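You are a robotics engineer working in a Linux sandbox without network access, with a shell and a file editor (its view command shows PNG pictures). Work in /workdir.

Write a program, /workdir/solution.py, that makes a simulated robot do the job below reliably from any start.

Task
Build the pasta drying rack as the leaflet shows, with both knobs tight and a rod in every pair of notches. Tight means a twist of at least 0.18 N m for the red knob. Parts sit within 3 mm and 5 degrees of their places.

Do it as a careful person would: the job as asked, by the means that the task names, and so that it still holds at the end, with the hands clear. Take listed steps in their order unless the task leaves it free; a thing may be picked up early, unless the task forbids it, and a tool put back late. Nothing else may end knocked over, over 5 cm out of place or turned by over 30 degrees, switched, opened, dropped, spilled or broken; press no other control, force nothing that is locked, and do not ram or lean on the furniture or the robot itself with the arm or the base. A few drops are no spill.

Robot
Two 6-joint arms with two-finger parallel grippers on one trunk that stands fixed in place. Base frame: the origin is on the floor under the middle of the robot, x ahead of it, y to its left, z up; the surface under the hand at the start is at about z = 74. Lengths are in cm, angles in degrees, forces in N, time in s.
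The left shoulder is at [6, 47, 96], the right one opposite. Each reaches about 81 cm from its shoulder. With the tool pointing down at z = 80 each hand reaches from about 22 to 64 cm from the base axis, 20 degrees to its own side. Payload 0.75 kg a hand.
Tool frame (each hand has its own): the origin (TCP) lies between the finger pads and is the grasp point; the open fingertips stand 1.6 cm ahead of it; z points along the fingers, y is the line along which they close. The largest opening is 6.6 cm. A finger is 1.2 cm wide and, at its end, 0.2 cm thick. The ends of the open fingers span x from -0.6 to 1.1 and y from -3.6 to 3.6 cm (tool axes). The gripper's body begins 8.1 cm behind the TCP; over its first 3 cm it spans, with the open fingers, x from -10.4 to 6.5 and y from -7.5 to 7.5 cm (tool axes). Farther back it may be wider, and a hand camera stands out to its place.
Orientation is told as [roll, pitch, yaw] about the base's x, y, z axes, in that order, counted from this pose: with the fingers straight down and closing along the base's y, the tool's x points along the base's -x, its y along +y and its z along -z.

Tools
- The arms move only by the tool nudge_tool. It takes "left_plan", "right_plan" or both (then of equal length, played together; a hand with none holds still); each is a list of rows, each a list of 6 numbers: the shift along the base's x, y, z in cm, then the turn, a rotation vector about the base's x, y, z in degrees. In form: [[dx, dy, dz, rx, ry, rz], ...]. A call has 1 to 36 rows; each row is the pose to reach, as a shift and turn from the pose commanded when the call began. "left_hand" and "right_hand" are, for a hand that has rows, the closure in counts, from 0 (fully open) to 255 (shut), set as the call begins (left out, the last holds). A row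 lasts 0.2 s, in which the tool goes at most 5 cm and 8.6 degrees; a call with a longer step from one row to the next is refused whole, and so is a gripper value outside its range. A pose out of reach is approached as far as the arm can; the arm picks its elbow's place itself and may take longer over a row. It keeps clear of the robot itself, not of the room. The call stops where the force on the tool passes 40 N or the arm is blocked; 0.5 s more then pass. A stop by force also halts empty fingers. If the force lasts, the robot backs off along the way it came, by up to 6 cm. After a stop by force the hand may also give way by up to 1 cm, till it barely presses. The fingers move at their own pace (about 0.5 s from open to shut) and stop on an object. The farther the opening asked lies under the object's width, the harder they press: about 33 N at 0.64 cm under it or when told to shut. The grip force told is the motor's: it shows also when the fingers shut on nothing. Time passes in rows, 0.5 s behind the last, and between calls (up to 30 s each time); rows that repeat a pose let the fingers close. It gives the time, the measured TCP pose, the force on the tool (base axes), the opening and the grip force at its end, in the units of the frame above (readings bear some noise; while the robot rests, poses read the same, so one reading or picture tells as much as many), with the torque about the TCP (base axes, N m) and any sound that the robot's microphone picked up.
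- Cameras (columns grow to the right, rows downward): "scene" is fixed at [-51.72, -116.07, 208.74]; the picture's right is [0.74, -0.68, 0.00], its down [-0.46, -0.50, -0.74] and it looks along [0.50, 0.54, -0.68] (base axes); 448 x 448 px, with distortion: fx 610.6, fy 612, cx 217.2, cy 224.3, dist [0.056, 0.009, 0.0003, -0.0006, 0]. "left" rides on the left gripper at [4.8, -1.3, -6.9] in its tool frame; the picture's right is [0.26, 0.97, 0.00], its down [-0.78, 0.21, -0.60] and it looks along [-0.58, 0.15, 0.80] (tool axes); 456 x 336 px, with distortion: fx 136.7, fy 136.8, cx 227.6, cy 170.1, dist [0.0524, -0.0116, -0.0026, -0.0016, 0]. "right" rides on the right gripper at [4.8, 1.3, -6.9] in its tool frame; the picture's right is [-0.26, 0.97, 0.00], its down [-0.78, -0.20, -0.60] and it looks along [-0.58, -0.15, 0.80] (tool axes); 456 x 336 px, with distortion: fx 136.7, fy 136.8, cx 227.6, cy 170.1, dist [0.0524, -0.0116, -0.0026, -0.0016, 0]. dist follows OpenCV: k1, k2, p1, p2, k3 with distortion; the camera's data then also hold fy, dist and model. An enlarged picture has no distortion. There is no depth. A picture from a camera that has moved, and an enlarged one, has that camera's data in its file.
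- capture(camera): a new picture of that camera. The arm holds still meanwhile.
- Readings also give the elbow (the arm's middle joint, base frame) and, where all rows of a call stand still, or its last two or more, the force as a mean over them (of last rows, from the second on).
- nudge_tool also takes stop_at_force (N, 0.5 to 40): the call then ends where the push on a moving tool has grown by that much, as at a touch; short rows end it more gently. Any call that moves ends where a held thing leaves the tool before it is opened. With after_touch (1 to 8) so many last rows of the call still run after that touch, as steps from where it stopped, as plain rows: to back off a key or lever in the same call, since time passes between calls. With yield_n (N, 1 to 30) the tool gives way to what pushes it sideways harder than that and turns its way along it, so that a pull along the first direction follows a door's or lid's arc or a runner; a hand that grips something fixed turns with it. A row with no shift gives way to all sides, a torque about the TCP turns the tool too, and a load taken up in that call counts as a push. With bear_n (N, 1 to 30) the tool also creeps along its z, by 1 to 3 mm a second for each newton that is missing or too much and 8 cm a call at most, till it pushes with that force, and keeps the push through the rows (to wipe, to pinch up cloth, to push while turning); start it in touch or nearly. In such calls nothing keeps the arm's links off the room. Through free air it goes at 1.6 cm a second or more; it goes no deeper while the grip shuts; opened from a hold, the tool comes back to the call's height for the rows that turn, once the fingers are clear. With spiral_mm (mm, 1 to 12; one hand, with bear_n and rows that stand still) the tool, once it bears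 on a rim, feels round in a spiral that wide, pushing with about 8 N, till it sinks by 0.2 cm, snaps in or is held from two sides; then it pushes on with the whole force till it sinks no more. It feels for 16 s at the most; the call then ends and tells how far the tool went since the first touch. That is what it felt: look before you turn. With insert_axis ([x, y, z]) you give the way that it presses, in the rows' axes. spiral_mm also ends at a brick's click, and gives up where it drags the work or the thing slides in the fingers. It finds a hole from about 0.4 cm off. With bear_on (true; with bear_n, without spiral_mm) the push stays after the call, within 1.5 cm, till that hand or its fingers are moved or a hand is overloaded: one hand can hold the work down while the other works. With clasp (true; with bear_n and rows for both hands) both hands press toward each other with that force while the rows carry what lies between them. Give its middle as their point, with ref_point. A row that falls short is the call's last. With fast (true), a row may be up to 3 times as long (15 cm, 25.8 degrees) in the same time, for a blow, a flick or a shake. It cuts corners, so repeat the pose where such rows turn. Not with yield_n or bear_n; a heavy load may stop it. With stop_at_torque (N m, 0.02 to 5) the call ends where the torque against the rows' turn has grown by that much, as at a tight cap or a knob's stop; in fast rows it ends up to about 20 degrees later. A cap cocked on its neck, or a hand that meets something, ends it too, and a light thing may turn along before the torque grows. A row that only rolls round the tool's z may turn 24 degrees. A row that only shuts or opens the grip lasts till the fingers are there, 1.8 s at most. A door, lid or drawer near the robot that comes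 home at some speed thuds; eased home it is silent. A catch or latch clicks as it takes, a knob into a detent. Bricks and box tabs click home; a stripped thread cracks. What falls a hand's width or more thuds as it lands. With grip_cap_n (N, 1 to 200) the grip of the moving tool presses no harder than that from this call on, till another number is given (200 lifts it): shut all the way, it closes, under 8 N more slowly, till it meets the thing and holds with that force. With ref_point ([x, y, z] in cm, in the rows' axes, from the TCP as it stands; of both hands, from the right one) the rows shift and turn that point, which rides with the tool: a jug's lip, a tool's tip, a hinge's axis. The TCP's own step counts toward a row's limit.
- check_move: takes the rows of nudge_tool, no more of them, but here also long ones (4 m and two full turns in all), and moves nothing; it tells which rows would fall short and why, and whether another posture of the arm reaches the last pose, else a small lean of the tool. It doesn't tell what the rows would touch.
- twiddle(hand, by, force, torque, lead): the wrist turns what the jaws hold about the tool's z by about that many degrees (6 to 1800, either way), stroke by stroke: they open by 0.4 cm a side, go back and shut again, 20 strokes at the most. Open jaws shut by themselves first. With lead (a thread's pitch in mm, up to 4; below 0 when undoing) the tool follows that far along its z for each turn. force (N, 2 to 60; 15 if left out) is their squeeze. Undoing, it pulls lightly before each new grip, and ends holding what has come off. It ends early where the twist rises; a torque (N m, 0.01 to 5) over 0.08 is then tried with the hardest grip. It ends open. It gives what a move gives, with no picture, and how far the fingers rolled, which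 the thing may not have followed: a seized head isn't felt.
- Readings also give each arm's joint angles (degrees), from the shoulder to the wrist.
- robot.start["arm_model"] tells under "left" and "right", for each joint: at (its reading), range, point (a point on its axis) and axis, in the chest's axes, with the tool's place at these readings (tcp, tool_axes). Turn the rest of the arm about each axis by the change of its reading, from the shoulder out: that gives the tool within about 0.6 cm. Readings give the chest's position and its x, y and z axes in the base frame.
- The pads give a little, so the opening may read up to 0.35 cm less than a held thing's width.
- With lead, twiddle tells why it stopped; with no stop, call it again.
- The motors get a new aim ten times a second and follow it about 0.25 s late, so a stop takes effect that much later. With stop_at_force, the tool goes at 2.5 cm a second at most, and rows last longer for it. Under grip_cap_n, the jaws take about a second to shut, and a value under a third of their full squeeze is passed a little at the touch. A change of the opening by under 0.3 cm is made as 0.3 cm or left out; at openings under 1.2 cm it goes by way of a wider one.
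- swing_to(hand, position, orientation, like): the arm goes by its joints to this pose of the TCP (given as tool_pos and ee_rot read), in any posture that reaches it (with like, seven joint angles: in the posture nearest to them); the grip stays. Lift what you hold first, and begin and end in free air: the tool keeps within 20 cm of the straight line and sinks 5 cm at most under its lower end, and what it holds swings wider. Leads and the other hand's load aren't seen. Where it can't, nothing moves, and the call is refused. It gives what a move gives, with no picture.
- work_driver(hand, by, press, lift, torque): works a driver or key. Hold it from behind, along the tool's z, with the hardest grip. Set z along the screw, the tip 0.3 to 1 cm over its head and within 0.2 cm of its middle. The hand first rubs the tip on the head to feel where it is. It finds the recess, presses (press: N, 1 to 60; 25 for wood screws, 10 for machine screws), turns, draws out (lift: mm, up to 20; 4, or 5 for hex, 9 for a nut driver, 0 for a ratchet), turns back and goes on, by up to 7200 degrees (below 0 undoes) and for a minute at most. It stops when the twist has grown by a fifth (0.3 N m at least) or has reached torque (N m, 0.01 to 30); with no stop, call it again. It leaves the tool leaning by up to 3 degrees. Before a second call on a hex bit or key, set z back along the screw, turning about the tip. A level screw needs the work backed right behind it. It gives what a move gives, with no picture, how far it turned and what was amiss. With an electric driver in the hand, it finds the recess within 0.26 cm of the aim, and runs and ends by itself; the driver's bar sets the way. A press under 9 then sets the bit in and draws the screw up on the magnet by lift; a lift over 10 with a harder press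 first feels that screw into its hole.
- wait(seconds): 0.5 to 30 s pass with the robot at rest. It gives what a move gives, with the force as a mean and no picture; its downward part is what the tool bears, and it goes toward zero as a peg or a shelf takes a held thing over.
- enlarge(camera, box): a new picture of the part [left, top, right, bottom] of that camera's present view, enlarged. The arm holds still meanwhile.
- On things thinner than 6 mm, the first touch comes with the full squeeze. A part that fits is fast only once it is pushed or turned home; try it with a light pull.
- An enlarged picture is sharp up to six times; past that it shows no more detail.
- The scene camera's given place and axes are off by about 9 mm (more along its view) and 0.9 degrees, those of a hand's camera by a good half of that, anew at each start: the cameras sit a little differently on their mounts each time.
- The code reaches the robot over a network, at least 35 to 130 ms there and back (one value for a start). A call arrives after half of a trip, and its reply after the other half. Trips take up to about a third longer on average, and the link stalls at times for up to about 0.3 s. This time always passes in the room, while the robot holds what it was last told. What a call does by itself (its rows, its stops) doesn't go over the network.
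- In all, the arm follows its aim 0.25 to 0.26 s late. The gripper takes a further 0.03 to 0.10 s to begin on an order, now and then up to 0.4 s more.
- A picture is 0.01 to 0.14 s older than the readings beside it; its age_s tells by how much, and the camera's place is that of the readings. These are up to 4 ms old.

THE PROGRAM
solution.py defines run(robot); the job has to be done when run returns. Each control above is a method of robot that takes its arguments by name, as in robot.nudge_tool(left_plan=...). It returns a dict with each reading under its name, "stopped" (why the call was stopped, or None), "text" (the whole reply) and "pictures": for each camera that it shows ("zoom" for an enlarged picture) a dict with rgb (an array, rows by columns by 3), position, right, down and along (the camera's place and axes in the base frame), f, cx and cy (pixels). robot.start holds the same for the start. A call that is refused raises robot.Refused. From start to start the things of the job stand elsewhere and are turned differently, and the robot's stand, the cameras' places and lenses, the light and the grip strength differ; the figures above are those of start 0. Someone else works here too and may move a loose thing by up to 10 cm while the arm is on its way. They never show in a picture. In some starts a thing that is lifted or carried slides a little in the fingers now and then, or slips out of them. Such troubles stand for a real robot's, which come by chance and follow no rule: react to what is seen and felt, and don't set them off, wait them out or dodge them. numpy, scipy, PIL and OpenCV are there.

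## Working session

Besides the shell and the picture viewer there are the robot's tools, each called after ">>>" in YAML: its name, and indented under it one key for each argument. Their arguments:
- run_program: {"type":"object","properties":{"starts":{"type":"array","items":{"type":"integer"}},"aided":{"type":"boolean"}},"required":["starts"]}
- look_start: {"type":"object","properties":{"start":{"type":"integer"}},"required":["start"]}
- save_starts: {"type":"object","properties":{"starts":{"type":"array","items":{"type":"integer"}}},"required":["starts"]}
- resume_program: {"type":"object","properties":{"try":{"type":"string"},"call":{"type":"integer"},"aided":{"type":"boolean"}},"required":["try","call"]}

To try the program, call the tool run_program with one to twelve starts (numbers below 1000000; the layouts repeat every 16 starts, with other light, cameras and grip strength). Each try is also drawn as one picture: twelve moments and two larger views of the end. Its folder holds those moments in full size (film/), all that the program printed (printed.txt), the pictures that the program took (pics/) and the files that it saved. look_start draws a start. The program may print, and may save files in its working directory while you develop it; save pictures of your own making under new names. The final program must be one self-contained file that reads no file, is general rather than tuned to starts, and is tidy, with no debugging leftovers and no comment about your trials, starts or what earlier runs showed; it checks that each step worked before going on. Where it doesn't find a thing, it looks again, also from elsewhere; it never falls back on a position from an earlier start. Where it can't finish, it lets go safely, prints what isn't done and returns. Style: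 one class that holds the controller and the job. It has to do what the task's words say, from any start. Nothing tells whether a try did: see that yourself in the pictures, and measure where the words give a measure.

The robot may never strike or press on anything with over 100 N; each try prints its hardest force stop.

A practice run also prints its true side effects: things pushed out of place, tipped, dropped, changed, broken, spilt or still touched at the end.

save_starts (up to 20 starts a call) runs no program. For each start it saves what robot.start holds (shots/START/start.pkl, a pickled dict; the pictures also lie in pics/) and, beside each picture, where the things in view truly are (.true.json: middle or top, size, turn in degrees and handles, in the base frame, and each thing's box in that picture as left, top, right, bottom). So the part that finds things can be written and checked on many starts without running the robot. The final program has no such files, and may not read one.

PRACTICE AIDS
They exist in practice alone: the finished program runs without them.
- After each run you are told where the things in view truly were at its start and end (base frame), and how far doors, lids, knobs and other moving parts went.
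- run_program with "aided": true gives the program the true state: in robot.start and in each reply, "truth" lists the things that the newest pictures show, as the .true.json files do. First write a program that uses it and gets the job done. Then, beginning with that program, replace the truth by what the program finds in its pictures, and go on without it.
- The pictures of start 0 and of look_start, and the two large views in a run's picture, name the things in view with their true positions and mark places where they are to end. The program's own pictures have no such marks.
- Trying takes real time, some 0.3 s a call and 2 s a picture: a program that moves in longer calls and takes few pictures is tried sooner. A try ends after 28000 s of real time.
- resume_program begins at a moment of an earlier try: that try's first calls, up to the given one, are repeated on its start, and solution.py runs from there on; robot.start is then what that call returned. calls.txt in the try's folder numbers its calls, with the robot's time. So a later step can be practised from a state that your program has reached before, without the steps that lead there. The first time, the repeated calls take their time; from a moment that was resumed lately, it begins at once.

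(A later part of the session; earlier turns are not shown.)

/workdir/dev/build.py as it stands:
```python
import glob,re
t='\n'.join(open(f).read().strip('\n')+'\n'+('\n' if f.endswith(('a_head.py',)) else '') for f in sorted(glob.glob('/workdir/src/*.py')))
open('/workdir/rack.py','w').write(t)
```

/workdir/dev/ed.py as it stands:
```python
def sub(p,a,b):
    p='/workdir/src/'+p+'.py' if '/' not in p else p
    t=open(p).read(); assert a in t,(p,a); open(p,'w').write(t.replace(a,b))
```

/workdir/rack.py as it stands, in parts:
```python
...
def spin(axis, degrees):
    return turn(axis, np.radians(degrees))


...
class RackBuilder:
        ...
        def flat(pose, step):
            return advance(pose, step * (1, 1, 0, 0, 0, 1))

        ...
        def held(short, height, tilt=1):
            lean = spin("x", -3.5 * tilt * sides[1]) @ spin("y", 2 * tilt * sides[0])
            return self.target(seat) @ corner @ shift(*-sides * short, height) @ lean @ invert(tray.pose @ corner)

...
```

>>> run_program:
  starts: [206,87,73,207,62,63,85,201,222,238,215,217]
  aided: true

```text
start 206: the program ran to its end; ended at 319 s after 223 calls; force stops 0; side effects: none; picture: runs/058_start206/film.png
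truly, at the start (base frame, cm): rack base middle [48.9, -10.7, 75.5], turned 88.0 degrees; flour tray middle [53.5, -49.7, 74.9], turned -151.0 degrees; square upright middle [55.3, -30.8, 75.3], turned -91.0 degrees; notched bearer middle [27.6, -6.7, 74.9], turned -89.0 degrees; square upright middle [51.1, -37.8, 75.3], turned -92.0 degrees; notched bearer middle [37.0, -16.8, 74.9], turned -86.0 degrees; drying rod middle [41.6, 38.4, 74.7], turned 4.0 degrees; drying rod middle [45.4, 28.6, 75.6], turned 6.0 degrees; drying rod middle [45.7, 25.4, 75.6], turned 6.0 degrees; drying rod middle [46.0, 22.3, 75.6], turned 6.0 degrees; drying rod middle [46.4, 19.1, 75.6], turned 6.0 degrees; drying rod middle [46.7, 15.9, 75.6], turned 6.0 degrees; drying rod middle [47.0, 12.7, 75.6], turned 6.0 degrees; drying rod middle [47.4, 9.5, 75.6], turned 6.0 degrees; red knob middle [30.3, -30.5, 75.1], turned -136.0 degrees; red knob middle [34.2, -38.4, 75.1], turned 115.0 degrees
truly, at the end (base frame, cm): rack base middle [44.2, -16.8, 75.5], turned 122.0 degrees; flour tray middle [44.0, -16.8, 77.5], turned -58.0 degrees; square upright middle [38.9, -74.6, 75.3], turned -90.0 degrees; notched bearer middle [27.6, -6.7, 74.9], turned -89.0 degrees; square upright middle [51.1, -37.8, 75.3], turned -92.0 degrees; notched bearer middle [40.6, -68.4, 74.9], turned -179.0 degrees; drying rod middle [41.6, 38.4, 74.7], turned 4.0 degrees; drying rod middle [45.4, 28.6, 75.6], turned 6.0 degrees; drying rod middle [45.7, 25.4, 75.6], turned 6.0 degrees; drying rod middle [46.0, 22.3, 75.6], turned 6.0 degrees; drying rod middle [46.4, 19.1, 75.6], turned 6.0 degrees; drying rod middle [46.7, 15.9, 75.6], turned 6.0 degrees; drying rod middle [47.0, 12.7, 75.6],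 turned 6.0 degrees; drying rod middle [47.4, 9.5, 75.6], turned 6.0 degrees; red knob middle [30.3, -30.5, 75.1], turned -136.0 degrees; red knob middle [34.2, -38.4, 75.1], turned 115.0 degrees
96 tray 1 seems not to sit
160 tray 1 seems not to sit
tray in

start 87: the program ran to its end; ended at 142 s after 97 calls; force stops 0; side effects: none; picture: runs/058_start87/film.png
truly, at the start (base frame, cm): rack base middle [52.7, -20.5, 75.5], turned -99.0 degrees; flour tray middle [64.0, -67.7, 74.9], turned 13.0 degrees; square upright middle [52.6, -40.2, 75.3], turned -98.0 degrees; notched bearer middle [31.9, -11.8, 74.9], turned -94.0 degrees; square upright middle [45.8, -49.4, 75.3], turned -80.0 degrees; notched bearer middle [39.5, -18.9, 74.9], turned -90.0 degrees; drying rod middle [52.2, 34.7, 74.7], turned -8.0 degrees; drying rod middle [47.9, 19.3, 75.6], turned 8.0 degrees; drying rod middle [48.4, 16.1, 75.6], turned 8.0 degrees; drying rod middle [48.8, 12.9, 75.6], turned 8.0 degrees; drying rod middle [49.2, 9.8, 75.6], turned 8.0 degrees; drying rod middle [49.6, 6.6, 75.6], turned 8.0 degrees; drying rod middle [50.1, 3.4, 75.6], turned 8.0 degrees; drying rod middle [50.5, 0.2, 75.6], turned 8.0 degrees; red knob middle [37.5, -57.5, 75.1], turned 11.0 degrees; red knob middle [35.2, -36.3, 75.1], turned 7.0 degrees
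truly, at the end (base frame, cm): rack base middle [48.5, -27.9, 75.5], turned -85.0 degrees; flour tray middle [48.7, -28.0, 77.5], turned -85.0 degrees; square upright middle [33.8, -73.0, 75.3], turned 1.0 degrees; notched bearer middle [31.9, -11.8, 74.9], turned -94.0 degrees; square upright middle [45.8, -49.4, 75.3], turned -80.0 degrees; notched bearer middle [44.4, -68.0, 74.9], turned -104.0 degrees; drying rod middle [52.2, 34.7, 74.7], turned -8.0 degrees; drying rod middle [47.9, 19.3, 75.6], turned 8.0 degrees; drying rod middle [48.4, 16.1, 75.6], turned 8.0 degrees; drying rod middle [48.8, 12.9, 75.6], turned 8.0 degrees; drying rod middle [49.2, 9.8, 75.6], turned 8.0 degrees; drying rod middle [49.6, 6.6, 75.6], turned 8.0 degrees; drying rod middle [50.1, 3.4, 75.6], turned 8.0 degrees; drying rod middle [50.5, 0.2, 75.6], turned 8.0 degrees; red knob middle [37.5, -57.5, 75.1], turned 11.0 degrees; red knob middle [35.2, -36.3, 75.1], turned 7.0 degrees
tray in

start 73: the program ran to its end; ended at 236 s after 163 calls; force stops 0; side effects: none; picture: runs/058_start73/film.png
truly, at the start (base frame, cm): rack base middle [41.0, -2.1, 75.5], turned -92.0 degrees; flour tray middle [66.5, -40.6, 74.9], turned -130.0 degrees; square upright middle [43.3, -21.8, 75.3], turned -89.0 degrees; notched bearer middle [24.3, 1.7, 74.9], turned -97.0 degrees; square upright middle [38.2, -28.6, 75.3], turned -84.0 degrees; notched bearer middle [30.8, -1.0, 74.9], turned -90.0 degrees; drying rod middle [37.7, 42.7, 75.6], turned -6.0 degrees; drying rod middle [34.8, 49.3, 74.7], turned 175.0 degrees; drying rod middle [37.0, 36.3, 75.6], turned -6.0 degrees; drying rod middle [36.7, 33.2, 75.6], turned -6.0 degrees; drying rod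 middle [36.3, 30.0, 75.6], turned -6.0 degrees; drying rod middle [36.0, 26.8, 75.6], turned -6.0 degrees; drying rod middle [35.7, 23.6, 75.6], turned -6.0 degrees; drying rod middle [35.3, 20.4, 75.6], turned -6.0 degrees; red knob middle [24.2, -37.8, 75.1], turned 158.0 degrees; red knob middle [45.2, -48.0, 75.1], turned -121.0 degrees
truly, at the end (base frame, cm): rack base middle [33.8, -15.3, 75.5], turned -90.0 degrees; flour tray middle [34.0, -15.4, 77.5], turned 90.0 degrees; square upright middle [50.6, -34.0, 75.3], turned -80.0 degrees; notched bearer middle [44.8, -56.1, 74.9], turned -179.0 degrees; square upright middle [45.5, -39.5, 75.3], turned -102.0 degrees; notched bearer middle [42.0, -63.6, 74.9], turned 1.0 degrees; drying rod middle [37.7, 42.7, 75.6], turned -6.0 degrees; drying rod middle [34.8, 49.3, 74.7], turned 175.0 degrees; drying rod middle [37.0, 36.3, 75.6], turned -6.0 degrees; drying rod middle [36.7, 33.2, 75.6], turned -6.0 degrees; drying rod middle [36.3, 30.0, 75.6], turned -6.0 degrees; drying rod middle [36.0, 26.8, 75.6], turned -6.0 degrees; drying rod middle [35.7, 23.6, 75.6], turned -6.0 degrees; drying rod middle [35.3, 20.4, 75.6], turned -6.0 degrees; red knob middle [24.2, -37.8, 75.1], turned 158.0 degrees; red knob middle [45.2, -48.0, 75.1], turned -121.0 degrees
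33 upright 1 slipped out of the right hand
67 upright 2 slipped out of the right hand
tray in

start 207: the program ran to its end; ended at 152 s after 107 calls; force stops 0; side effects: none; picture: runs/058_start207/film.png
truly, at the start (base frame, cm): rack base middle [47.7, -10.3, 75.5], turned -49.0 degrees; flour tray middle [46.6, -49.5, 74.9], turned -147.0 degrees; square upright middle [38.4, -29.8, 75.3], turned -86.0 degrees; notched bearer middle [25.7, -4.0, 74.9], turned -87.0 degrees; square upright middle [39.1, -36.0, 75.3], turned -87.0 degrees; notched bearer middle [30.8, -11.0, 74.9], turned -90.0 degrees; drying rod middle [45.3, 46.9, 74.7], turned 148.0 degrees; drying rod middle [41.2, 29.3, 75.6], turned 8.0 degrees; drying rod middle [41.7, 26.1, 75.6], turned 8.0 degrees; drying rod middle [42.1, 23.0, 75.6], turned 8.0 degrees; drying rod middle [42.6, 19.8, 75.6], turned 8.0 degrees; drying rod middle [43.1, 16.6, 75.6], turned 8.0 degrees; drying rod middle [43.5, 13.5, 75.6], turned 8.0 degrees; drying rod middle [44.0, 10.3, 75.6], turned 8.0 degrees; red knob middle [28.0, -43.9, 75.1], turned 127.0 degrees; red knob middle [29.4, -51.7, 75.1], turned 135.0 degrees
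truly, at the end (base frame, cm): rack base middle [43.6, -15.1, 75.5], turned -49.0 degrees; flour tray middle [43.4, -15.1, 77.5], turned 131.0 degrees; square upright middle [34.4, -74.2, 75.3], turned 90.0 degrees; notched bearer middle [43.0, -62.1, 74.9], turned 0.0 degrees; square upright middle [39.1, -36.0, 75.3], turned -87.0 degrees; notched bearer middle [38.6, -68.2, 74.9], turned -180.0 degrees; drying rod middle [45.3, 46.9, 74.7], turned 148.0 degrees; drying rod middle [41.2, 29.3, 75.6], turned 8.0 degrees; drying rod middle [41.7, 26.1, 75.6], turned 8.0 degrees; drying rod middle [42.1, 23.0, 75.6], turned 8.0 degrees; drying rod middle [42.6, 19.8, 75.6], turned 8.0 degrees; drying rod middle [43.1, 16.6, 75.6], turned 8.0 degrees; drying rod middle [43.5, 13.5, 75.6], turned 8.0 degrees; drying rod middle [44.0, 10.3, 75.6], turned 8.0 degrees; red knob middle [28.0, -43.9, 75.1], turned 127.0 degrees; red knob middle [29.4, -51.7, 75.1], turned 135.0 degrees
tray in

start 62: the program ran to its end; ended at 126 s after 96 calls; force stops 0; side effects: none; picture: runs/058_start62/film.png
truly, at the start (base frame, cm): rack base middle [48.9, -10.7, 75.5], turned 88.0 degrees; flour tray middle [53.5, -49.7, 74.9], turned -151.0 degrees; square upright middle [55.3, -30.8, 75.3], turned -91.0 degrees; notched bearer middle [27.6, -6.7, 74.9], turned -89.0 degrees; square upright middle [51.1, -37.8, 75.3], turned -92.0 degrees; notched bearer middle [37.0, -16.8, 74.9], turned -86.0 degrees; drying rod middle [41.6, 38.4, 74.7], turned 4.0 degrees; drying rod middle [45.4, 28.6, 75.6], turned 6.0 degrees; drying rod middle [45.7, 25.4, 75.6], turned 6.0 degrees; drying rod middle [46.0, 22.3, 75.6], turned 6.0 degrees; drying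 rod middle [46.4, 19.1, 75.6], turned 6.0 degrees; drying rod middle [46.7, 15.9, 75.6], turned 6.0 degrees; drying rod middle [47.0, 12.7, 75.6], turned 6.0 degrees; drying rod middle [47.4, 9.5, 75.6], turned 6.0 degrees; red knob middle [30.3, -30.5, 75.1], turned -136.0 degrees; red knob middle [34.2, -38.4, 75.1], turned 115.0 degrees
truly, at the end (base frame, cm): rack base middle [45.1, -17.1, 75.5], turned 125.0 degrees; flour tray middle [45.2, -17.0, 77.5], turned 125.0 degrees; square upright middle [38.7, -74.5, 75.3], turned -90.0 degrees; notched bearer middle [27.6, -6.7, 74.9], turned -89.0 degrees; square upright middle [51.1, -37.8, 75.3], turned -92.0 degrees; notched bearer middle [40.5, -68.3, 74.9], turned -180.0 degrees; drying rod middle [41.6, 38.4, 74.7], turned 4.0 degrees; drying rod middle [45.4, 28.6, 75.6], turned 6.0 degrees; drying rod middle [45.7, 25.4, 75.6], turned 6.0 degrees; drying rod middle [46.0, 22.3, 75.6], turned 6.0 degrees; drying rod middle [46.4, 19.1, 75.6], turned 6.0 degrees; drying rod middle [46.7, 15.9, 75.6], turned 6.0 degrees; drying rod middle [47.0, 12.7, 75.6], turned 6.0 degrees; drying rod middle [47.4, 9.5, 75.6], turned 6.0 degrees; red knob middle [30.3, -30.5, 75.1], turned -136.0 degrees; red knob middle [34.2, -38.4, 75.1], turned 115.0 degrees
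tray in

start 63: the program ran to its end; ended at 190 s after 133 calls; force stops 0; side effects: none; picture: runs/058_start63/film.png
truly, at the start (base frame, cm): rack base middle [47.7, -10.3, 75.5], turned -49.0 degrees; flour tray middle [46.6, -49.5, 74.9], turned -147.0 degrees; square upright middle [38.4, -29.8, 75.3], turned -86.0 degrees; notched bearer middle [25.7, -4.0, 74.9], turned -87.0 degrees; square upright middle [39.1, -36.0, 75.3], turned -87.0 degrees; notched bearer middle [30.8, -11.0, 74.9], turned -90.0 degrees; drying rod middle [45.3, 46.9, 74.7], turned 148.0 degrees; drying rod middle [41.2, 29.3, 75.6], turned 8.0 degrees; drying rod middle [41.7, 26.1, 75.6], turned 8.0 degrees; drying rod middle [42.1, 23.0, 75.6], turned 8.0 degrees; drying rod middle [42.6, 19.8, 75.6], turned 8.0 degrees; drying rod middle [43.1, 16.6, 75.6], turned 8.0 degrees; drying rod middle [43.5, 13.5, 75.6], turned 8.0 degrees; drying rod middle [44.0, 10.3, 75.6], turned 8.0 degrees; red knob middle [28.0, -43.9, 75.1], turned 127.0 degrees; red knob middle [29.4, -51.7, 75.1], turned 135.0 degrees
truly, at the end (base frame, cm): rack base middle [43.4, -15.3, 75.5], turned -49.0 degrees; flour tray middle [43.2, -15.3, 77.5], turned 131.0 degrees; square upright middle [36.9, -74.4, 75.3], turned -90.0 degrees; notched bearer middle [43.0, -62.3, 74.9], turned 0.0 degrees; square upright middle [39.1, -36.0, 75.3], turned -87.0 degrees; notched bearer middle [40.1, -68.4, 74.9], turned 180.0 degrees; drying rod middle [45.3, 46.9, 74.7], turned 148.0 degrees; drying rod middle [41.2, 29.3, 75.6], turned 8.0 degrees; drying rod middle [41.7, 26.1, 75.6], turned 8.0 degrees; drying rod middle [42.1, 23.0, 75.6], turned 8.0 degrees; drying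 rod middle [42.6, 19.8, 75.6], turned 8.0 degrees; drying rod middle [43.1, 16.6, 75.6], turned 8.0 degrees; drying rod middle [43.5, 13.5, 75.6], turned 8.0 degrees; drying rod middle [44.0, 10.3, 75.6], turned 8.0 degrees; red knob middle [28.0, -43.9, 75.1], turned 127.0 degrees; red knob middle [29.4, -51.7, 75.1], turned 135.0 degrees
27 upright 1 is not where it was
tray in

start 85: the program ran to its end; ended at 140 s after 111 calls; force stops 0; side effects: none; picture: runs/058_start85/film.png
truly, at the start (base frame, cm): rack base middle [47.8, -9.2, 75.5], turned -88.0 degrees; flour tray middle [46.1, -50.0, 74.9], turned -70.0 degrees; square upright middle [46.4, -30.7, 75.3], turned -93.0 degrees; notched bearer middle [24.0, -7.8, 74.9], turned -89.0 degrees; square upright middle [40.9, -35.8, 75.3], turned -90.0 degrees; notched bearer middle [30.7, -8.8, 74.9], turned -89.0 degrees; drying rod middle [37.3, 32.1, 75.6], turned -1.0 degrees; drying rod middle [45.7, 40.2, 74.7], turned -175.0 degrees; drying rod middle [37.1, 25.7, 75.6], turned -1.0 degrees; drying rod middle [37.1, 22.5, 75.6], turned -1.0 degrees; drying rod middle [37.0, 19.3, 75.6], turned -1.0 degrees; drying rod middle [36.9, 16.1, 75.6], turned -1.0 degrees; drying rod middle [36.9, 12.9, 75.6], turned -1.0 degrees; drying rod middle [36.8, 9.7, 75.6], turned -1.0 degrees; red knob middle [25.9, -36.5, 75.1], turned -164.0 degrees; red knob middle [24.2, -43.2, 75.1], turned -142.0 degrees
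truly, at the end (base frame, cm): rack base middle [43.9, -20.1, 75.5], turned -74.0 degrees; flour tray middle [44.1, -20.2, 77.5], turned -74.0 degrees; square upright middle [37.5, -74.3, 75.3], turned -90.0 degrees; notched bearer middle [24.0, -7.8, 74.9], turned -89.0 degrees; square upright middle [41.9, -66.5, 75.3], turned -90.0 degrees; notched bearer middle [32.9, -39.9, 74.9], turned -89.0 degrees; drying rod middle [37.3, 32.1, 75.6], turned -1.0 degrees; drying rod middle [45.7, 40.2, 74.7], turned -175.0 degrees; drying rod middle [37.1, 25.7, 75.6], turned -1.0 degrees; drying rod middle [37.1, 22.5, 75.6], turned -1.0 degrees; drying rod middle [37.0, 19.3, 75.6], turned -1.0 degrees; drying rod middle [36.9, 16.1, 75.6], turned -1.0 degrees; drying rod middle [36.9, 12.9, 75.6], turned -1.0 degrees; drying rod middle [36.8, 9.7, 75.6], turned -1.0 degrees; leaflet middle [73.4, -3.1, 87.3], turned -96.0 degrees; rod cradle middle [37.0, 20.9, 75.0], turned -91.0 degrees
tray in

start 201: the program ran to its end; ended at 198 s after 135 calls; force stops 0; side effects: none; picture: runs/058_start201/film.png
truly, at the start (base frame, cm): rack base middle [41.0, -2.1, 75.5], turned -92.0 degrees; flour tray middle [66.5, -40.6, 74.9], turned -130.0 degrees; square upright middle [43.3, -21.8, 75.3], turned -89.0 degrees; notched bearer middle [24.3, 1.7, 74.9], turned -97.0 degrees; square upright middle [38.2, -28.6, 75.3], turned -84.0 degrees; notched bearer middle [30.8, -1.0, 74.9], turned -90.0 degrees; drying rod middle [37.7, 42.7, 75.6], turned -6.0 degrees; drying rod middle [34.8, 49.3, 74.7], turned 175.0 degrees; drying rod middle [37.0, 36.3, 75.6], turned -6.0 degrees; drying rod middle [36.7, 33.2, 75.6], turned -6.0 degrees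; drying rod middle [36.3, 30.0, 75.6], turned -6.0 degrees; drying rod middle [36.0, 26.8, 75.6], turned -6.0 degrees; drying rod middle [35.7, 23.6, 75.6], turned -6.0 degrees; drying rod middle [35.3, 20.4, 75.6], turned -6.0 degrees; red knob middle [24.2, -37.8, 75.1], turned 158.0 degrees; red knob middle [45.2, -48.0, 75.1], turned -121.0 degrees
truly, at the end (base frame, cm): rack base middle [43.7, -23.8, 75.5], turned -78.0 degrees; flour tray middle [43.9, -23.9, 77.5], turned 102.0 degrees; square upright middle [46.2, -57.7, 75.3], turned -90.0 degrees; notched bearer middle [24.3, 1.7, 74.9], turned -97.0 degrees; square upright middle [43.2, -65.2, 75.3], turned -89.0 degrees; notched bearer middle [29.4, -18.9, 74.9], turned 91.0 degrees; drying rod middle [37.7, 42.7, 75.6], turned -6.0 degrees; drying rod middle [34.8, 49.3, 74.7], turned 175.0 degrees; drying rod middle [37.0, 36.3, 75.6], turned -6.0 degrees; drying rod middle [36.7, 33.2, 75.6], turned -6.0 degrees; drying rod middle [36.3, 30.0, 75.6], turned -6.0 degrees; drying rod middle [36.0, 26.8, 75.6], turned -6.0 degrees; drying rod middle [35.7, 23.6, 75.6], turned -6.0 degrees; drying rod middle [35.3, 20.4, 75.6], turned -6.0 degrees; red knob middle [45.2, -48.0, 75.1], turned -121.0 degrees; rod cradle middle [36.5, 31.6, 75.0], turned -96.0 degrees
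57 base 1 is not where it was
tray in

start 222: the program ran to its end; ended at 127 s after 97 calls; force stops 0; side effects: none; picture: runs/058_start222/film.png
truly, at the start (base frame, cm): rack base middle [48.9, -10.7, 75.5], turned 88.0 degrees; flour tray middle [53.5, -49.7, 74.9], turned -151.0 degrees; square upright middle [55.3, -30.8, 75.3], turned -91.0 degrees; notched bearer middle [27.6, -6.7, 74.9], turned -89.0 degrees; square upright middle [51.1, -37.8, 75.3], turned -92.0 degrees; notched bearer middle [37.0, -16.8, 74.9], turned -86.0 degrees; drying rod middle [41.6, 38.4, 74.7], turned 4.0 degrees; drying rod middle [45.4, 28.6, 75.6], turned 6.0 degrees; drying rod middle [45.7, 25.4, 75.6], turned 6.0 degrees; drying rod middle [46.0, 22.3, 75.6], turned 6.0 degrees; drying rod middle [46.4, 19.1, 75.6], turned 6.0 degrees; drying rod middle [46.7, 15.9, 75.6], turned 6.0 degrees; drying rod middle [47.0, 12.7, 75.6], turned 6.0 degrees; drying rod middle [47.4, 9.5, 75.6], turned 6.0 degrees; red knob middle [30.3, -30.5, 75.1], turned -136.0 degrees; red knob middle [34.2, -38.4, 75.1], turned 115.0 degrees
truly, at the end (base frame, cm): rack base middle [45.5, -17.2, 75.5], turned 125.0 degrees; flour tray middle [45.3, -17.2, 77.5], turned 125.0 degrees; square upright middle [38.7, -74.6, 75.3], turned -90.0 degrees; notched bearer middle [27.6, -6.7, 74.9], turned -89.0 degrees; square upright middle [51.1, -37.8, 75.3], turned -92.0 degrees; notched bearer middle [40.3, -68.5, 74.9], turned 180.0 degrees; drying rod middle [41.6, 38.4, 74.7], turned 4.0 degrees; drying rod middle [45.4, 28.6, 75.6], turned 6.0 degrees; drying rod middle [45.7, 25.4, 75.6], turned 6.0 degrees; drying rod middle [46.0, 22.3, 75.6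], turned 6.0 degrees; drying rod middle [46.4, 19.1, 75.6], turned 6.0 degrees; drying rod middle [46.7, 15.9, 75.6], turned 6.0 degrees; drying rod middle [47.0, 12.7, 75.6], turned 6.0 degrees; drying rod middle [47.4, 9.5, 75.6], turned 6.0 degrees; red knob middle [30.3, -30.5, 75.1], turned -136.0 degrees; red knob middle [34.2, -38.4, 75.1], turned 115.0 degrees
tray in

start 238: the program ran to its end; ended at 133 s after 95 calls; force stops 0; side effects: none; picture: runs/058_start238/film.png
truly, at the start (base frame, cm): rack base middle [48.9, -10.7, 75.5], turned 88.0 degrees; flour tray middle [53.5, -49.7, 74.9], turned -151.0 degrees; square upright middle [55.3, -30.8, 75.3], turned -91.0 degrees; notched bearer middle [27.6, -6.7, 74.9], turned -89.0 degrees; square upright middle [51.1, -37.8, 75.3], turned -92.0 degrees; notched bearer middle [37.0, -16.8, 74.9], turned -86.0 degrees; drying rod middle [41.6, 38.4, 74.7], turned 4.0 degrees; drying rod middle [45.4, 28.6, 75.6], turned 6.0 degrees; drying rod middle [45.7, 25.5, 75.6], turned 6.0 degrees; drying rod middle [46.0, 22.3, 75.6], turned 6.0 degrees; drying rod middle [46.4, 19.1, 75.6], turned 6.0 degrees; drying rod middle [46.7, 15.9, 75.6], turned 6.0 degrees; drying rod middle [47.0, 12.7, 75.6], turned 6.0 degrees; drying rod middle [47.4, 9.5, 75.6], turned 6.0 degrees; red knob middle [30.3, -30.5, 75.1], turned -136.0 degrees; red knob middle [34.2, -38.4, 75.1], turned 115.0 degrees
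truly, at the end (base frame, cm): rack base middle [45.5, -16.8, 75.5], turned 124.0 degrees; flour tray middle [45.3, -16.7, 77.5], turned 124.0 degrees; square upright middle [38.9, -74.6, 75.3], turned -90.0 degrees; notched bearer middle [27.6, -6.7, 74.9], turned -89.0 degrees; square upright middle [51.1, -37.8, 75.3], turned -92.0 degrees; notched bearer middle [40.4, -68.5, 74.9], turned -180.0 degrees; drying rod middle [41.6, 38.4, 74.7], turned 4.0 degrees; drying rod middle [45.4, 28.6, 75.6], turned 6.0 degrees; drying rod middle [45.7, 25.5, 75.6], turned 6.0 degrees; drying rod middle [46.0, 22.3, 75.6], turned 6.0 degrees; drying rod middle [46.4, 19.1, 75.6], turned 6.0 degrees; drying rod middle [46.7, 15.9, 75.6], turned 6.0 degrees; drying rod middle [47.0, 12.7, 75.6], turned 6.0 degrees; drying rod middle [47.4, 9.5, 75.6], turned 6.0 degrees; red knob middle [30.3, -30.5, 75.1], turned -136.0 degrees; red knob middle [34.2, -38.4, 75.1], turned 115.0 degrees
tray in

start 215: the program ran to its end; ended at 154 s after 104 calls; force stops 0; side effects: none; picture: runs/058_start215/film.png
truly, at the start (base frame, cm): rack base middle [52.7, -20.5, 75.5], turned -99.0 degrees; flour tray middle [64.0, -67.7, 74.9], turned 13.0 degrees; square upright middle [52.6, -40.2, 75.3], turned -98.0 degrees; notched bearer middle [31.9, -11.8, 74.9], turned -94.0 degrees; square upright middle [45.8, -49.4, 75.3], turned -80.0 degrees; notched bearer middle [39.5, -18.9, 74.9], turned -90.0 degrees; drying rod middle [52.2, 34.7, 74.7], turned -8.0 degrees; drying rod middle [47.9, 19.3, 75.6], turned 8.0 degrees; drying rod middle [48.4, 16.1, 75.6], turned 8.0 degrees; drying rod middle [48.8, 12.9, 75.6], turned 8.0 degrees; drying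 rod middle [49.2, 9.8, 75.6], turned 8.0 degrees; drying rod middle [49.6, 6.6, 75.6], turned 8.0 degrees; drying rod middle [50.1, 3.4, 75.6], turned 8.0 degrees; drying rod middle [50.5, 0.2, 75.6], turned 8.0 degrees; red knob middle [37.5, -57.5, 75.1], turned 11.0 degrees; red knob middle [35.2, -36.3, 75.1], turned 7.0 degrees
truly, at the end (base frame, cm): rack base middle [46.8, -23.5, 75.5], turned -74.0 degrees; flour tray middle [47.0, -23.5, 77.5], turned -74.0 degrees; square upright middle [44.3, -43.2, 75.3], turned -97.0 degrees; notched bearer middle [31.9, -11.8, 74.9], turned -94.0 degrees; square upright middle [45.8, -49.4, 75.3], turned -80.0 degrees; notched bearer middle [44.1, -62.0, 74.9], turned 31.0 degrees; drying rod middle [52.2, 34.7, 74.7], turned -8.0 degrees; drying rod middle [47.9, 19.3, 75.6], turned 8.0 degrees; drying rod middle [48.4, 16.1, 75.6], turned 8.0 degrees; drying rod middle [48.8, 12.9, 75.6], turned 8.0 degrees; drying rod middle [49.2, 9.8, 75.6], turned 8.0 degrees; drying rod middle [49.6, 6.6, 75.6], turned 8.0 degrees; drying rod middle [50.1, 3.4, 75.6], turned 8.0 degrees; drying rod middle [50.5, 0.2, 75.6], turned 8.0 degrees; red knob middle [37.5, -57.5, 75.1], turned 11.0 degrees; red knob middle [35.2, -36.3, 75.1], turned 7.0 degrees
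25 upright 2 is not where it was
tray in

start 217: the program ran to its end; ended at 150 s after 112 calls; force stops 0; side effects: none; picture: runs/058_start217/film.png
truly, at the start (base frame, cm): rack base middle [41.0, -2.1, 75.5], turned -92.0 degrees; flour tray middle [66.5, -40.6, 74.9], turned -130.0 degrees; square upright middle [43.3, -21.8, 75.3], turned -89.0 degrees; notched bearer middle [24.3, 1.7, 74.9], turned -97.0 degrees; square upright middle [38.2, -28.6, 75.3], turned -84.0 degrees; notched bearer middle [30.8, -1.0, 74.9], turned -90.0 degrees; drying rod middle [37.7, 42.7, 75.6], turned -6.0 degrees; drying rod middle [34.8, 49.3, 74.7], turned 175.0 degrees; drying rod middle [37.0, 36.3, 75.6], turned -6.0 degrees; drying rod middle [36.7, 33.2, 75.6], turned -6.0 degrees; drying rod middle [36.3, 30.0, 75.6], turned -6.0 degrees; drying rod middle [36.0, 26.8, 75.6], turned -6.0 degrees; drying rod middle [35.7, 23.6, 75.6], turned -6.0 degrees; drying rod middle [35.3, 20.4, 75.6], turned -6.0 degrees; red knob middle [24.2, -37.8, 75.1], turned 158.0 degrees; red knob middle [45.2, -48.0, 75.1], turned -121.0 degrees
truly, at the end (base frame, cm): rack base middle [43.7, -19.2, 75.5], turned -77.0 degrees; flour tray middle [43.8, -19.3, 77.5], turned 103.0 degrees; square upright middle [43.3, -63.7, 75.3], turned -90.0 degrees; notched bearer middle [24.3, 1.7, 74.9], turned -97.0 degrees; square upright middle [46.3, -56.2, 75.3], turned -89.0 degrees; notched bearer middle [40.3, -41.2, 74.9], turned 15.0 degrees; drying rod middle [37.7, 42.7, 75.6], turned -6.0 degrees; drying rod middle [34.8, 49.3, 74.7], turned 175.0 degrees; drying rod middle [37.0, 36.3, 75.6], turned -6.0 degrees; drying rod middle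 [36.7, 33.2, 75.6], turned -6.0 degrees; drying rod middle [36.3, 30.0, 75.6], turned -6.0 degrees; drying rod middle [36.0, 26.8, 75.6], turned -6.0 degrees; drying rod middle [35.7, 23.6, 75.6], turned -6.0 degrees; drying rod middle [35.3, 20.4, 75.6], turned -6.0 degrees; red knob middle [24.2, -37.8, 75.1], turned 158.0 degrees; red knob middle [45.2, -48.0, 75.1], turned -121.0 degrees
tray in
```

```bash
cd /workdir; grep -h -B0 "SETBACK\|CORNER\|TRAY\|GRASP right tray\| SLIP$" runs/058_start206/log.txt | sed 's/  */ /g' | cut -c1-110 | head -50; for r in 87 73 207 62 63 85 201 222 238 215 217; do echo -n "$r: "; grep -h CORNER runs/058_start$r/log.txt | tail -5 | sed 's/.*short//; s/rot.*//; s/  */ /g' | tr '\n' ' '; echo; done
```

```text
[75 106s] GRASP right tray 1 1
--
[84 122s] SLIP
--
[85 123s] CORNER short [0.57 3.01] h 1.97 rot [-3.15 1.88 -0.51]
--
[87 125s] CORNER short [0.8 0.81] h 0.85 rot [-3.68 1.81 -0.04]
--
[88 126s] CORNER short [0.67 0.74] h 0.19 rot [-3.67 2.13 0.38]
--
[89 127s] CORNER short [0.53 0.63] h -0.06 rot [-3.61 2.13 0.33]
--
[90 128s] CORNER short [-0.33 -0.26] h -0.17 rot [-3.21 1.7 -0.56]
--
[91 130s] CORNER short [-1.06 -0.44] h -0.00 rot [ 0.04 -0.5 0.03]
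--
[92 131s] CORNER short [-1.06 -0.44] h 0.00 rot [ 0.06 -0.41 0.04]
--
[96 137s] TRAY [ 0.87 0.13 0.19 0.12 -1.37 0.22] h [ 0.4 -0.03 0.2 0.18]
[96 137s] SETBACK RuntimeError('tray 1 seems not to sit') ['assemble', 'fill']
--
[122 176s] TRAY [ 0.89 0.13 0.12 0.23 -1.06 0.25] h [ 0.29 -0.04 0.14 0.1 ]
--
[122 176s] GRASP right tray 1 4
--
[137 195s] GRASP right tray 1 4
--
[146 206s] SLIP
--
[147 208s] CORNER short [0.68 3.07] h 2.24 rot [-3.34 1.96 0.03]
--
[149 209s] CORNER short [0.85 0.83] h 0.70 rot [-3.29 2.07 -0.18]
--
[151 211s] CORNER short [0.6 0.73] h 1.02 rot [-3.57 1.78 0.02]
--
[152 212s] CORNER short [0.78 0.7 ] h 0.21 rot [-3.82 2.17 -0.21]
--
[153 213s] CORNER short [0.67 0.85] h 0.04 rot [-4.23 2.08 -0.11]
--
[154 215s] CORNER short [-0.31 -0.18] h -0.05 rot [-3.74 1.53 -0.5 ]
--
[155 217s] CORNER short [-0.85 -0.28] h 0.09 rot [-0.07 -0.46 -0.36]
--
[156 218s] CORNER short [-0.85 -0.28] h 0.09 rot [-0.06 -0.33 -0.32]
--
[160 224s] TRAY [ 0.65 0.12 0.22 0.01 -1.39 0.1 ] h [0.44 0. 0.22 0.22]
[160 224s] SETBACK RuntimeError('tray 1 seems not to sit') ['assemble', 'fill']
--
[186 262s] TRAY [ 0.67 0.12 0.14 0.18 -1.07 0.15] h [ 0.3 -0.03 0.15 0.12]
--
87:  [0.73 0.63] h 0.16   [0.73 0.68] h -0.09   [-0.48 -0.42] h 0.06   [-0.57 -0.6 ] h 0.08   [-0.54 -0.59] h 0.09  
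73:  [0.65 0.88] h 0.96   [0.75 0.66] h 0.04   [-0.08 -0.33] h 0.05   [-0.06 -0.41] h 0.21   [-0.05 -0.4 ] h 0.22  
207:  [0.68 0.92] h 0.31   [0.68 0.91] h 0.18   [-0.12 0.17] h 0.13   [-0.16 0.02] h 0.26   [-0.14 0.02] h 0.25  
62:  [0.72 0.81] h 0.26   [0.71 0.87] h 0.25   [-0.29 -0.06] h 0.07   [-0.33 -0.16] h 0.20   [-0.33 -0.14] h 0.22  
63:  [0.7 0.86] h 0.26   [0.69 1.02] h 0.17   [-0.15 0.05] h 0.15   [-0.21 -0.05] h 0.23   [-0.2 -0.04] h 0.24  
85:  [0.74 0.64] h 0.12   [0.74 0.64] h 0.10   [-0.22 -0.28] h -0.00   [-0.25 -0.36] h 0.10   [-0.24 -0.31] h 0.12  
201:  [0.73 0.75] h 1.07   [0.65 0.69] h 0.06   [-0.39 -0.54] h 0.15   [-0.4 -0.56] h 0.15   [-0.38 -0.55] h 0.16  
222:  [0.69 0.72] h 0.33   [0.72 0.65] h -0.03   [-0.24 -0.08] h -0.01   [-0.32 -0.23] h 0.01   [-0.33 -0.26] h 0.04  
238:  [0.76 0.88] h 0.36   [0.78 0.85] h 0.20   [-0.11 0.18] h 0.21   [-0.11 0.06] h 0.32   [-0.1 0.06] h 0.34  
215:  [0.68 0.86] h 0.99   [0.7 0.54] h 0.06   [-0.43 -0.66] h 0.10   [-0.48 -0.72] h 0.11   [-0.51 -0.83] h 0.16  
217:  [0.78 0.74] h 1.06   [0.81 0.64] h 0.01   [-0.37 -0.6 ] h 0.21   [-0.41 -0.63] h 0.09   [-0.39 -0.61] h 0.12  
```

```bash
cd /workdir/dev; cat > /tmp/e2.py <<'E'
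from ed import sub
sub('k_job','''        def held(short, height, tilt=1):
            lean = spin("x", -3.5 * tilt * sides[1]) @ spin("y", 2 * tilt * sides[0])
''','''        def held(short, height, tilt=(3.5, 2)):
            lean = spin("x", -tilt[0] * sides[1]) @ spin("y", tilt[1] * sides[0])
''')
sub('k_job','held(-0.25, -0.15 - high, 0)','held(-0.25, -0.15 - high, (1, 1.5))')
sub('k_job','draws that corner up against the rails, and lays the tray flat."""','draws that corner up against the rails, and lowers the rest."""')
E
PYTHONPATH=.:$PYTHONPATH python3 /tmp/e2.py && python3 build.py; sed -n '/def slip_in/,/def fit_part/p' ../rack.py
```

```text
    def slip_in(self, seat):
        """Sets the tray down on the corner next to the fingers, draws that corner up against the rails, and lowers the rest."""
        arm, tray = self.right, self.right.load
        sides = np.sign(invert(tray.pose)[:2, 3])
        corner = shift(*sides * (9, 5))

        def held(short, height, tilt=(3.5, 2)):
            lean = spin("x", -tilt[0] * sides[1]) @ spin("y", tilt[1] * sides[0])
            return self.target(seat) @ corner @ shift(*-sides * short, height) @ lean @ invert(tray.pose @ corner)

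        self.glide(arm, held((0.7, 3), 2))
        self.look_at_seat(seat)
        self.settle(arm, held(0.7, 0.9), (tray.pose @ corner)[:3, 3], (0.15, 0.15, 0.25))
        self.glide(arm, held(0.7, 0), 0.25, free=False)
        high = np.clip(gap(held(0.7, 0), self.where(arm))[2], 0, 0.3)  # sticking joints leave the corner up
        if high > 0.1:
            self.glide(arm, held(0.7, -high), 0.25, free=False)
        lead = self.give(arm, arm.joints, FINGERTIP, self.target(seat)[:3, :2] @ sides * 1.3)
        lead = gap(self.where(arm), self.forward(arm.name, arm.joints + arm.bias + lead))
        for goal in (held(-0.25, -0.08 - high), held(-0.25, -0.15 - high, (1, 1.5))):
            self.glide(arm, advance(goal, lead), 0.12, free=False)
        self.glide(arm, self.where(arm), free=False)
        self.loosen(self.base, (0.3, 0.3, 0), (0, 0, 1))

    def fit_part(self, seat):
```

>>> run_program:
  starts: [206,238,207,87,215]
  aided: true

```text
start 206: the program ran to its end; ended at 192 s after 132 calls; force stops 0; side effects: none; picture: runs/059_start206/film.png
truly, at the start (base frame, cm): rack base middle [48.9, -10.7, 75.5], turned 88.0 degrees; flour tray middle [53.5, -49.7, 74.9], turned -151.0 degrees; square upright middle [55.3, -30.8, 75.3], turned -91.0 degrees; notched bearer middle [27.6, -6.7, 74.9], turned -89.0 degrees; square upright middle [51.1, -37.8, 75.3], turned -92.0 degrees; notched bearer middle [37.0, -16.8, 74.9], turned -86.0 degrees; drying rod middle [41.6, 38.4, 74.7], turned 4.0 degrees; drying rod middle [45.4, 28.6, 75.6], turned 6.0 degrees; drying rod middle [45.7, 25.4, 75.6], turned 6.0 degrees; drying rod middle [46.0, 22.3, 75.6], turned 6.0 degrees; drying rod middle [46.4, 19.1, 75.6],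 turned 6.0 degrees; drying rod middle [46.7, 15.9, 75.6], turned 6.0 degrees; drying rod middle [47.0, 12.7, 75.6], turned 6.0 degrees; drying rod middle [47.4, 9.5, 75.6], turned 6.0 degrees; red knob middle [30.3, -30.5, 75.1], turned -136.0 degrees; red knob middle [34.2, -38.4, 75.1], turned 115.0 degrees
truly, at the end (base frame, cm): rack base middle [45.1, -16.9, 75.5], turned 124.0 degrees; flour tray middle [44.9, -16.8, 77.5], turned 124.0 degrees; square upright middle [38.6, -74.4, 75.3], turned -90.0 degrees; notched bearer middle [27.6, -6.7, 74.9], turned -89.0 degrees; square upright middle [51.1, -37.8, 75.3], turned -92.0 degrees; notched bearer middle [40.4, -68.5, 74.9], turned 0.0 degrees; drying rod middle [41.6, 38.4, 74.7], turned 4.0 degrees; drying rod middle [45.4, 28.6, 75.6], turned 6.0 degrees; drying rod middle [45.7, 25.4, 75.6], turned 6.0 degrees; drying rod middle [46.0, 22.3, 75.6], turned 6.0 degrees; drying rod middle [46.4, 19.1, 75.6], turned 6.0 degrees; drying rod middle [46.7, 15.9, 75.6], turned 6.0 degrees; drying rod middle [47.0, 12.7, 75.6], turned 6.0 degrees; drying rod middle [47.4, 9.5, 75.6], turned 6.0 degrees; red knob middle [30.3, -30.5, 75.1], turned -136.0 degrees; red knob middle [34.2, -38.4, 75.1], turned 115.0 degrees
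48 bearer 1 slipped out of the right hand
tray in

start 238: the program ran to its end; ended at 135 s after 97 calls; force stops 0; side effects: none; picture: runs/059_start238/film.png
truly, at the start (base frame, cm): rack base middle [48.9, -10.7, 75.5], turned 88.0 degrees; flour tray middle [53.5, -49.7, 74.9], turned -151.0 degrees; square upright middle [55.3, -30.8, 75.3], turned -91.0 degrees; notched bearer middle [27.6, -6.7, 74.9], turned -89.0 degrees; square upright middle [51.1, -37.8, 75.3], turned -92.0 degrees; notched bearer middle [37.0, -16.8, 74.9], turned -86.0 degrees; drying rod middle [41.6, 38.4, 74.7], turned 4.0 degrees; drying rod middle [45.4, 28.6, 75.6], turned 6.0 degrees; drying rod middle [45.7, 25.5, 75.6], turned 6.0 degrees; drying rod middle [46.0, 22.3, 75.6], turned 6.0 degrees; drying rod middle [46.4, 19.1, 75.6], turned 6.0 degrees; drying rod middle [46.7, 15.9, 75.6], turned 6.0 degrees; drying rod middle [47.0, 12.7, 75.6], turned 6.0 degrees; drying rod middle [47.4, 9.5, 75.6], turned 6.0 degrees; red knob middle [30.3, -30.5, 75.1], turned -136.0 degrees; red knob middle [34.2, -38.4, 75.1], turned 115.0 degrees
truly, at the end (base frame, cm): rack base middle [45.6, -16.4, 75.5], turned 124.0 degrees; flour tray middle [45.4, -16.4, 77.5], turned 124.0 degrees; square upright middle [40.4, -73.1, 75.3], turned -90.0 degrees; notched bearer middle [27.6, -6.7, 74.9], turned -89.0 degrees; square upright middle [51.1, -37.8, 75.3], turned -92.0 degrees; notched bearer middle [42.0, -65.5, 74.9], turned -180.0 degrees; drying rod middle [41.6, 38.4, 74.7], turned 4.0 degrees; drying rod middle [45.4, 28.6, 75.6], turned 6.0 degrees; drying rod middle [45.7, 25.5, 75.6], turned 6.0 degrees; drying rod middle [46.0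, 22.3, 75.6], turned 6.0 degrees; drying rod middle [46.4, 19.1, 75.6], turned 6.0 degrees; drying rod middle [46.7, 15.9, 75.6], turned 6.0 degrees; drying rod middle [47.0, 12.7, 75.6], turned 6.0 degrees; drying rod middle [47.4, 9.5, 75.6], turned 6.0 degrees; red knob middle [30.3, -30.5, 75.1], turned -136.0 degrees; red knob middle [34.2, -38.4, 75.1], turned 115.0 degrees
tray in

start 207: the program ran to its end; ended at 151 s after 107 calls; force stops 0; side effects: none; picture: runs/059_start207/film.png
truly, at the start (base frame, cm): rack base middle [47.7, -10.3, 75.5], turned -49.0 degrees; flour tray middle [46.6, -49.5, 74.9], turned -147.0 degrees; square upright middle [38.4, -29.8, 75.3], turned -86.0 degrees; notched bearer middle [25.7, -4.0, 74.9], turned -87.0 degrees; square upright middle [39.1, -36.0, 75.3], turned -87.0 degrees; notched bearer middle [30.8, -11.0, 74.9], turned -90.0 degrees; drying rod middle [45.3, 46.9, 74.7], turned 148.0 degrees; drying rod middle [41.2, 29.3, 75.6], turned 8.0 degrees; drying rod middle [41.7, 26.1, 75.6], turned 8.0 degrees; drying rod middle [42.1, 23.0, 75.6], turned 8.0 degrees; drying rod middle [42.6, 19.8, 75.6], turned 8.0 degrees; drying rod middle [43.1, 16.6, 75.6], turned 8.0 degrees; drying rod middle [43.5, 13.5, 75.6], turned 8.0 degrees; drying rod middle [44.0, 10.3, 75.6], turned 8.0 degrees; red knob middle [28.0, -43.9, 75.1], turned 127.0 degrees; red knob middle [29.4, -51.7, 75.1], turned 135.0 degrees
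truly, at the end (base frame, cm): rack base middle [43.5, -15.0, 75.5], turned -49.0 degrees; flour tray middle [43.3, -15.0, 77.5], turned 131.0 degrees; square upright middle [37.0, -74.3, 75.3], turned -90.0 degrees; notched bearer middle [43.0, -62.2, 74.9], turned 0.0 degrees; square upright middle [39.1, -36.0, 75.3], turned -87.0 degrees; notched bearer middle [40.1, -68.2, 74.9], turned 180.0 degrees; drying rod middle [45.3, 46.9, 74.7], turned 148.0 degrees; drying rod middle [41.2, 29.3, 75.6], turned 8.0 degrees; drying rod middle [41.7, 26.1, 75.6], turned 8.0 degrees; drying rod middle [42.1, 23.0, 75.6], turned 8.0 degrees; drying rod middle [42.6, 19.8, 75.6], turned 8.0 degrees; drying rod middle [43.1, 16.6, 75.6], turned 8.0 degrees; drying rod middle [43.5, 13.5, 75.6], turned 8.0 degrees; drying rod middle [44.0, 10.3, 75.6], turned 8.0 degrees; red knob middle [28.0, -43.9, 75.1], turned 127.0 degrees; red knob middle [29.4, -51.7, 75.1], turned 135.0 degrees
tray in

start 87: the program ran to its end; ended at 144 s after 97 calls; force stops 0; side effects: none; picture: runs/059_start87/film.png
truly, at the start (base frame, cm): rack base middle [52.7, -20.5, 75.5], turned -99.0 degrees; flour tray middle [64.0, -67.7, 74.9], turned 13.0 degrees; square upright middle [52.6, -40.2, 75.3], turned -98.0 degrees; notched bearer middle [31.9, -11.8, 74.9], turned -94.0 degrees; square upright middle [45.8, -49.4, 75.3], turned -80.0 degrees; notched bearer middle [39.5, -18.9, 74.9], turned -90.0 degrees; drying rod middle [52.2, 34.7, 74.7], turned -8.0 degrees; drying rod middle [47.9, 19.3, 75.6], turned 8.0 degrees; drying rod middle [48.4, 16.1, 75.6], turned 8.0 degrees; drying rod middle [48.8, 12.9, 75.6], turned 8.0 degrees; drying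 rod middle [49.2, 9.8, 75.6], turned 8.0 degrees; drying rod middle [49.6, 6.6, 75.6], turned 8.0 degrees; drying rod middle [50.1, 3.4, 75.6], turned 8.0 degrees; drying rod middle [50.5, 0.2, 75.6], turned 8.0 degrees; red knob middle [37.5, -57.5, 75.1], turned 11.0 degrees; red knob middle [35.2, -36.3, 75.1], turned 7.0 degrees
truly, at the end (base frame, cm): rack base middle [48.5, -27.9, 75.5], turned -85.0 degrees; flour tray middle [48.6, -28.1, 77.5], turned -85.0 degrees; square upright middle [33.9, -73.0, 75.3], turned 1.0 degrees; notched bearer middle [31.9, -11.8, 74.9], turned -94.0 degrees; square upright middle [45.8, -49.4, 75.3], turned -80.0 degrees; notched bearer middle [44.3, -67.9, 74.9], turned -104.0 degrees; drying rod middle [52.2, 34.7, 74.7], turned -8.0 degrees; drying rod middle [47.9, 19.3, 75.6], turned 8.0 degrees; drying rod middle [48.4, 16.1, 75.6], turned 8.0 degrees; drying rod middle [48.8, 12.9, 75.6], turned 8.0 degrees; drying rod middle [49.2, 9.8, 75.6], turned 8.0 degrees; drying rod middle [49.6, 6.6, 75.6], turned 8.0 degrees; drying rod middle [50.1, 3.4, 75.6], turned 8.0 degrees; drying rod middle [50.5, 0.2, 75.6], turned 8.0 degrees; red knob middle [37.5, -57.5, 75.1], turned 11.0 degrees; red knob middle [35.2, -36.3, 75.1], turned 7.0 degrees
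tray in

start 215: the program ran to its end; ended at 135 s after 95 calls; force stops 0; side effects: none; picture: runs/059_start215/film.png
truly, at the start (base frame, cm): rack base middle [52.7, -20.5, 75.5], turned -99.0 degrees; flour tray middle [64.0, -67.7, 74.9], turned 13.0 degrees; square upright middle [52.6, -40.2, 75.3], turned -98.0 degrees; notched bearer middle [31.9, -11.8, 74.9], turned -94.0 degrees; square upright middle [45.8, -49.4, 75.3], turned -80.0 degrees; notched bearer middle [39.5, -18.9, 74.9], turned -90.0 degrees; drying rod middle [52.2, 34.7, 74.7], turned -8.0 degrees; drying rod middle [47.9, 19.3, 75.6], turned 8.0 degrees; drying rod middle [48.4, 16.1, 75.6], turned 8.0 degrees; drying rod middle [48.8, 12.9, 75.6], turned 8.0 degrees; drying rod middle [49.2, 9.8, 75.6], turned 8.0 degrees; drying rod middle [49.6, 6.6, 75.6], turned 8.0 degrees; drying rod middle [50.1, 3.4, 75.6], turned 8.0 degrees; drying rod middle [50.5, 0.2, 75.6], turned 8.0 degrees; red knob middle [37.5, -57.5, 75.1], turned 11.0 degrees; red knob middle [35.2, -36.3, 75.1], turned 7.0 degrees
truly, at the end (base frame, cm): rack base middle [48.5, -27.7, 75.5], turned -85.0 degrees; flour tray middle [48.7, -27.8, 77.5], turned -85.0 degrees; square upright middle [33.8, -73.2, 75.3], turned 1.0 degrees; notched bearer middle [31.9, -11.8, 74.9], turned -94.0 degrees; square upright middle [45.8, -49.4, 75.3], turned -80.0 degrees; notched bearer middle [44.2, -68.1, 74.9], turned -104.0 degrees; drying rod middle [52.2, 34.7, 74.7], turned -8.0 degrees; drying rod middle [47.9, 19.3, 75.6], turned 8.0 degrees; drying rod middle [48.4, 16.1, 75.6], turned 8.0 degrees; drying rod middle [48.8, 12.9, 75.6], turned 8.0 degrees; drying rod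 middle [49.2, 9.8, 75.6], turned 8.0 degrees; drying rod middle [49.6, 6.6, 75.6], turned 8.0 degrees; drying rod middle [50.1, 3.4, 75.6], turned 8.0 degrees; drying rod middle [50.5, 0.2, 75.6], turned 8.0 degrees; red knob middle [37.5, -57.5, 75.1], turned 11.0 degrees; red knob middle [35.2, -36.3, 75.1], turned 7.0 degrees
tray in
```

```bash
cd /workdir; cat dev/chk2.py; python3 - <<'E'
import glob,re,ast
import numpy as np
allv=[]
for f in sorted(glob.glob('runs/05[357]*/log.txt')):
    T=[ast.literal_eval(l.split('TRUE ')[1]) for l in open(f) if ' TRUE ' in l]
    if not T: continue
    B=[[c for n,c in t if n=='notched bearer'] for t in T]; B=[b for b in B if len(b)==2]
    if not B: continue
    a,b=np.array(B[-1])[:,:2]; ax=(a-b)/np.linalg.norm(a-b); ax*=np.sign(ax[1]); mid=(a+b)/2
    base=[c for t in T for n,c in t if n=='rack base'][-1]
    rods={}
    for t in T[-3:]:
        for n,c in t:
            if n=='drying rod':
                d=np.array(c[:2])-base[:2]; rods[round((d[0]*ax[1]-d[1]*ax[0])/1.4)]=d@ax
    v=np.array([rods[k] for k in sorted(rods)]); allv+=list(v)
    print(f.split('/')[1],'top-base %.2f'%((mid-base[:2])@ax),v.round(2))
allv=np.array(allv); print(len(allv),allv.mean(),allv.std(),np.abs(allv).max())
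E
```

```text
# lines: name base(x y) tray(x y) upright(x y)*2 rods(x y)*8
import sys,numpy as np
for l in sys.stdin:
    w=l.split()
    if not w: continue
    P=np.array(w[1:],float).reshape(-1,2); B,T,U,R=P[0],P[1],P[2:4],P[4:]
    ax=(U[0]-U[1])/np.linalg.norm(U[0]-U[1]); ay=np.array([-ax[1],ax[0]])
    C=(B+U[0]+U[1])/3; d=R-C; o=np.argsort(d@ay); al=(d@ax)[o]; ac=(d@ay)[o]-np.array([-11.6,-8.8,-6,-3.2,3.2,6,8.8,11.6])
    print(w[0],'tray %.2f'%np.linalg.norm(T-C),'posts',np.round(np.linalg.norm(U-B,axis=1)-11.5,2),'rod axial',np.round(al,2),'max across %.2f'%np.abs(ac).max(),'worst rod %.2f'%np.hypot(al,ac).max())
057_start200 top-base 0.04 [ 0.14  0.08  0.02  0.08 -0.08 -0.02 -0.08  0.06]
057_start201 top-base 0.05 [-0.09 -0.01  0.01  0.11 -0.01  0.18  0.21  0.18]
057_start202 top-base 0.00 [ 0.11 -0.03  0.04 -0.01  0.02 -0.04 -0.08  0.09]
057_start203 top-base -0.05 [ 0.09  0.04 -0.01 -0.07 -0.13 -0.19 -0.04 -0.09]
057_start204 top-base -0.05 [-0.02 -0.07 -0.02 -0.1   0.01 -0.17 -0.12 -0.13]
057_start205 top-base -0.11 [ 0.16  0.11  0.06  0.01  0.19  0.15 -0.02  0.02]
057_start206 top-base -0.07 [-0.01  0.13 -0.14 -0.1   0.01 -0.09  0.09  0.01]
057_start207 top-base -0.00 [ 0.06  0.18  0.09 -0.08  0.15 -0.02 -0.05 -0.14]
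057_start208 top-base 0.01 [ 0.07  0.04  0.02 -0.01 -0.01 -0.02 -0.04 -0.07]
057_start213 top-base 0.03 [-0.03 -0.1  -0.07 -0.11 -0.08 -0.05 -0.02 -0.09]
057_start85 top-base 0.05 [ 0.14  0.16  0.08  0.09  0.13  0.02  0.06 -0.01]
057_start87 top-base 0.05 [-0.14 -0.   -0.05  0.09  0.01  0.15  0.09  0.04]
96 0.009579698497778387 0.09167268084272337 0.20608393492772117
```

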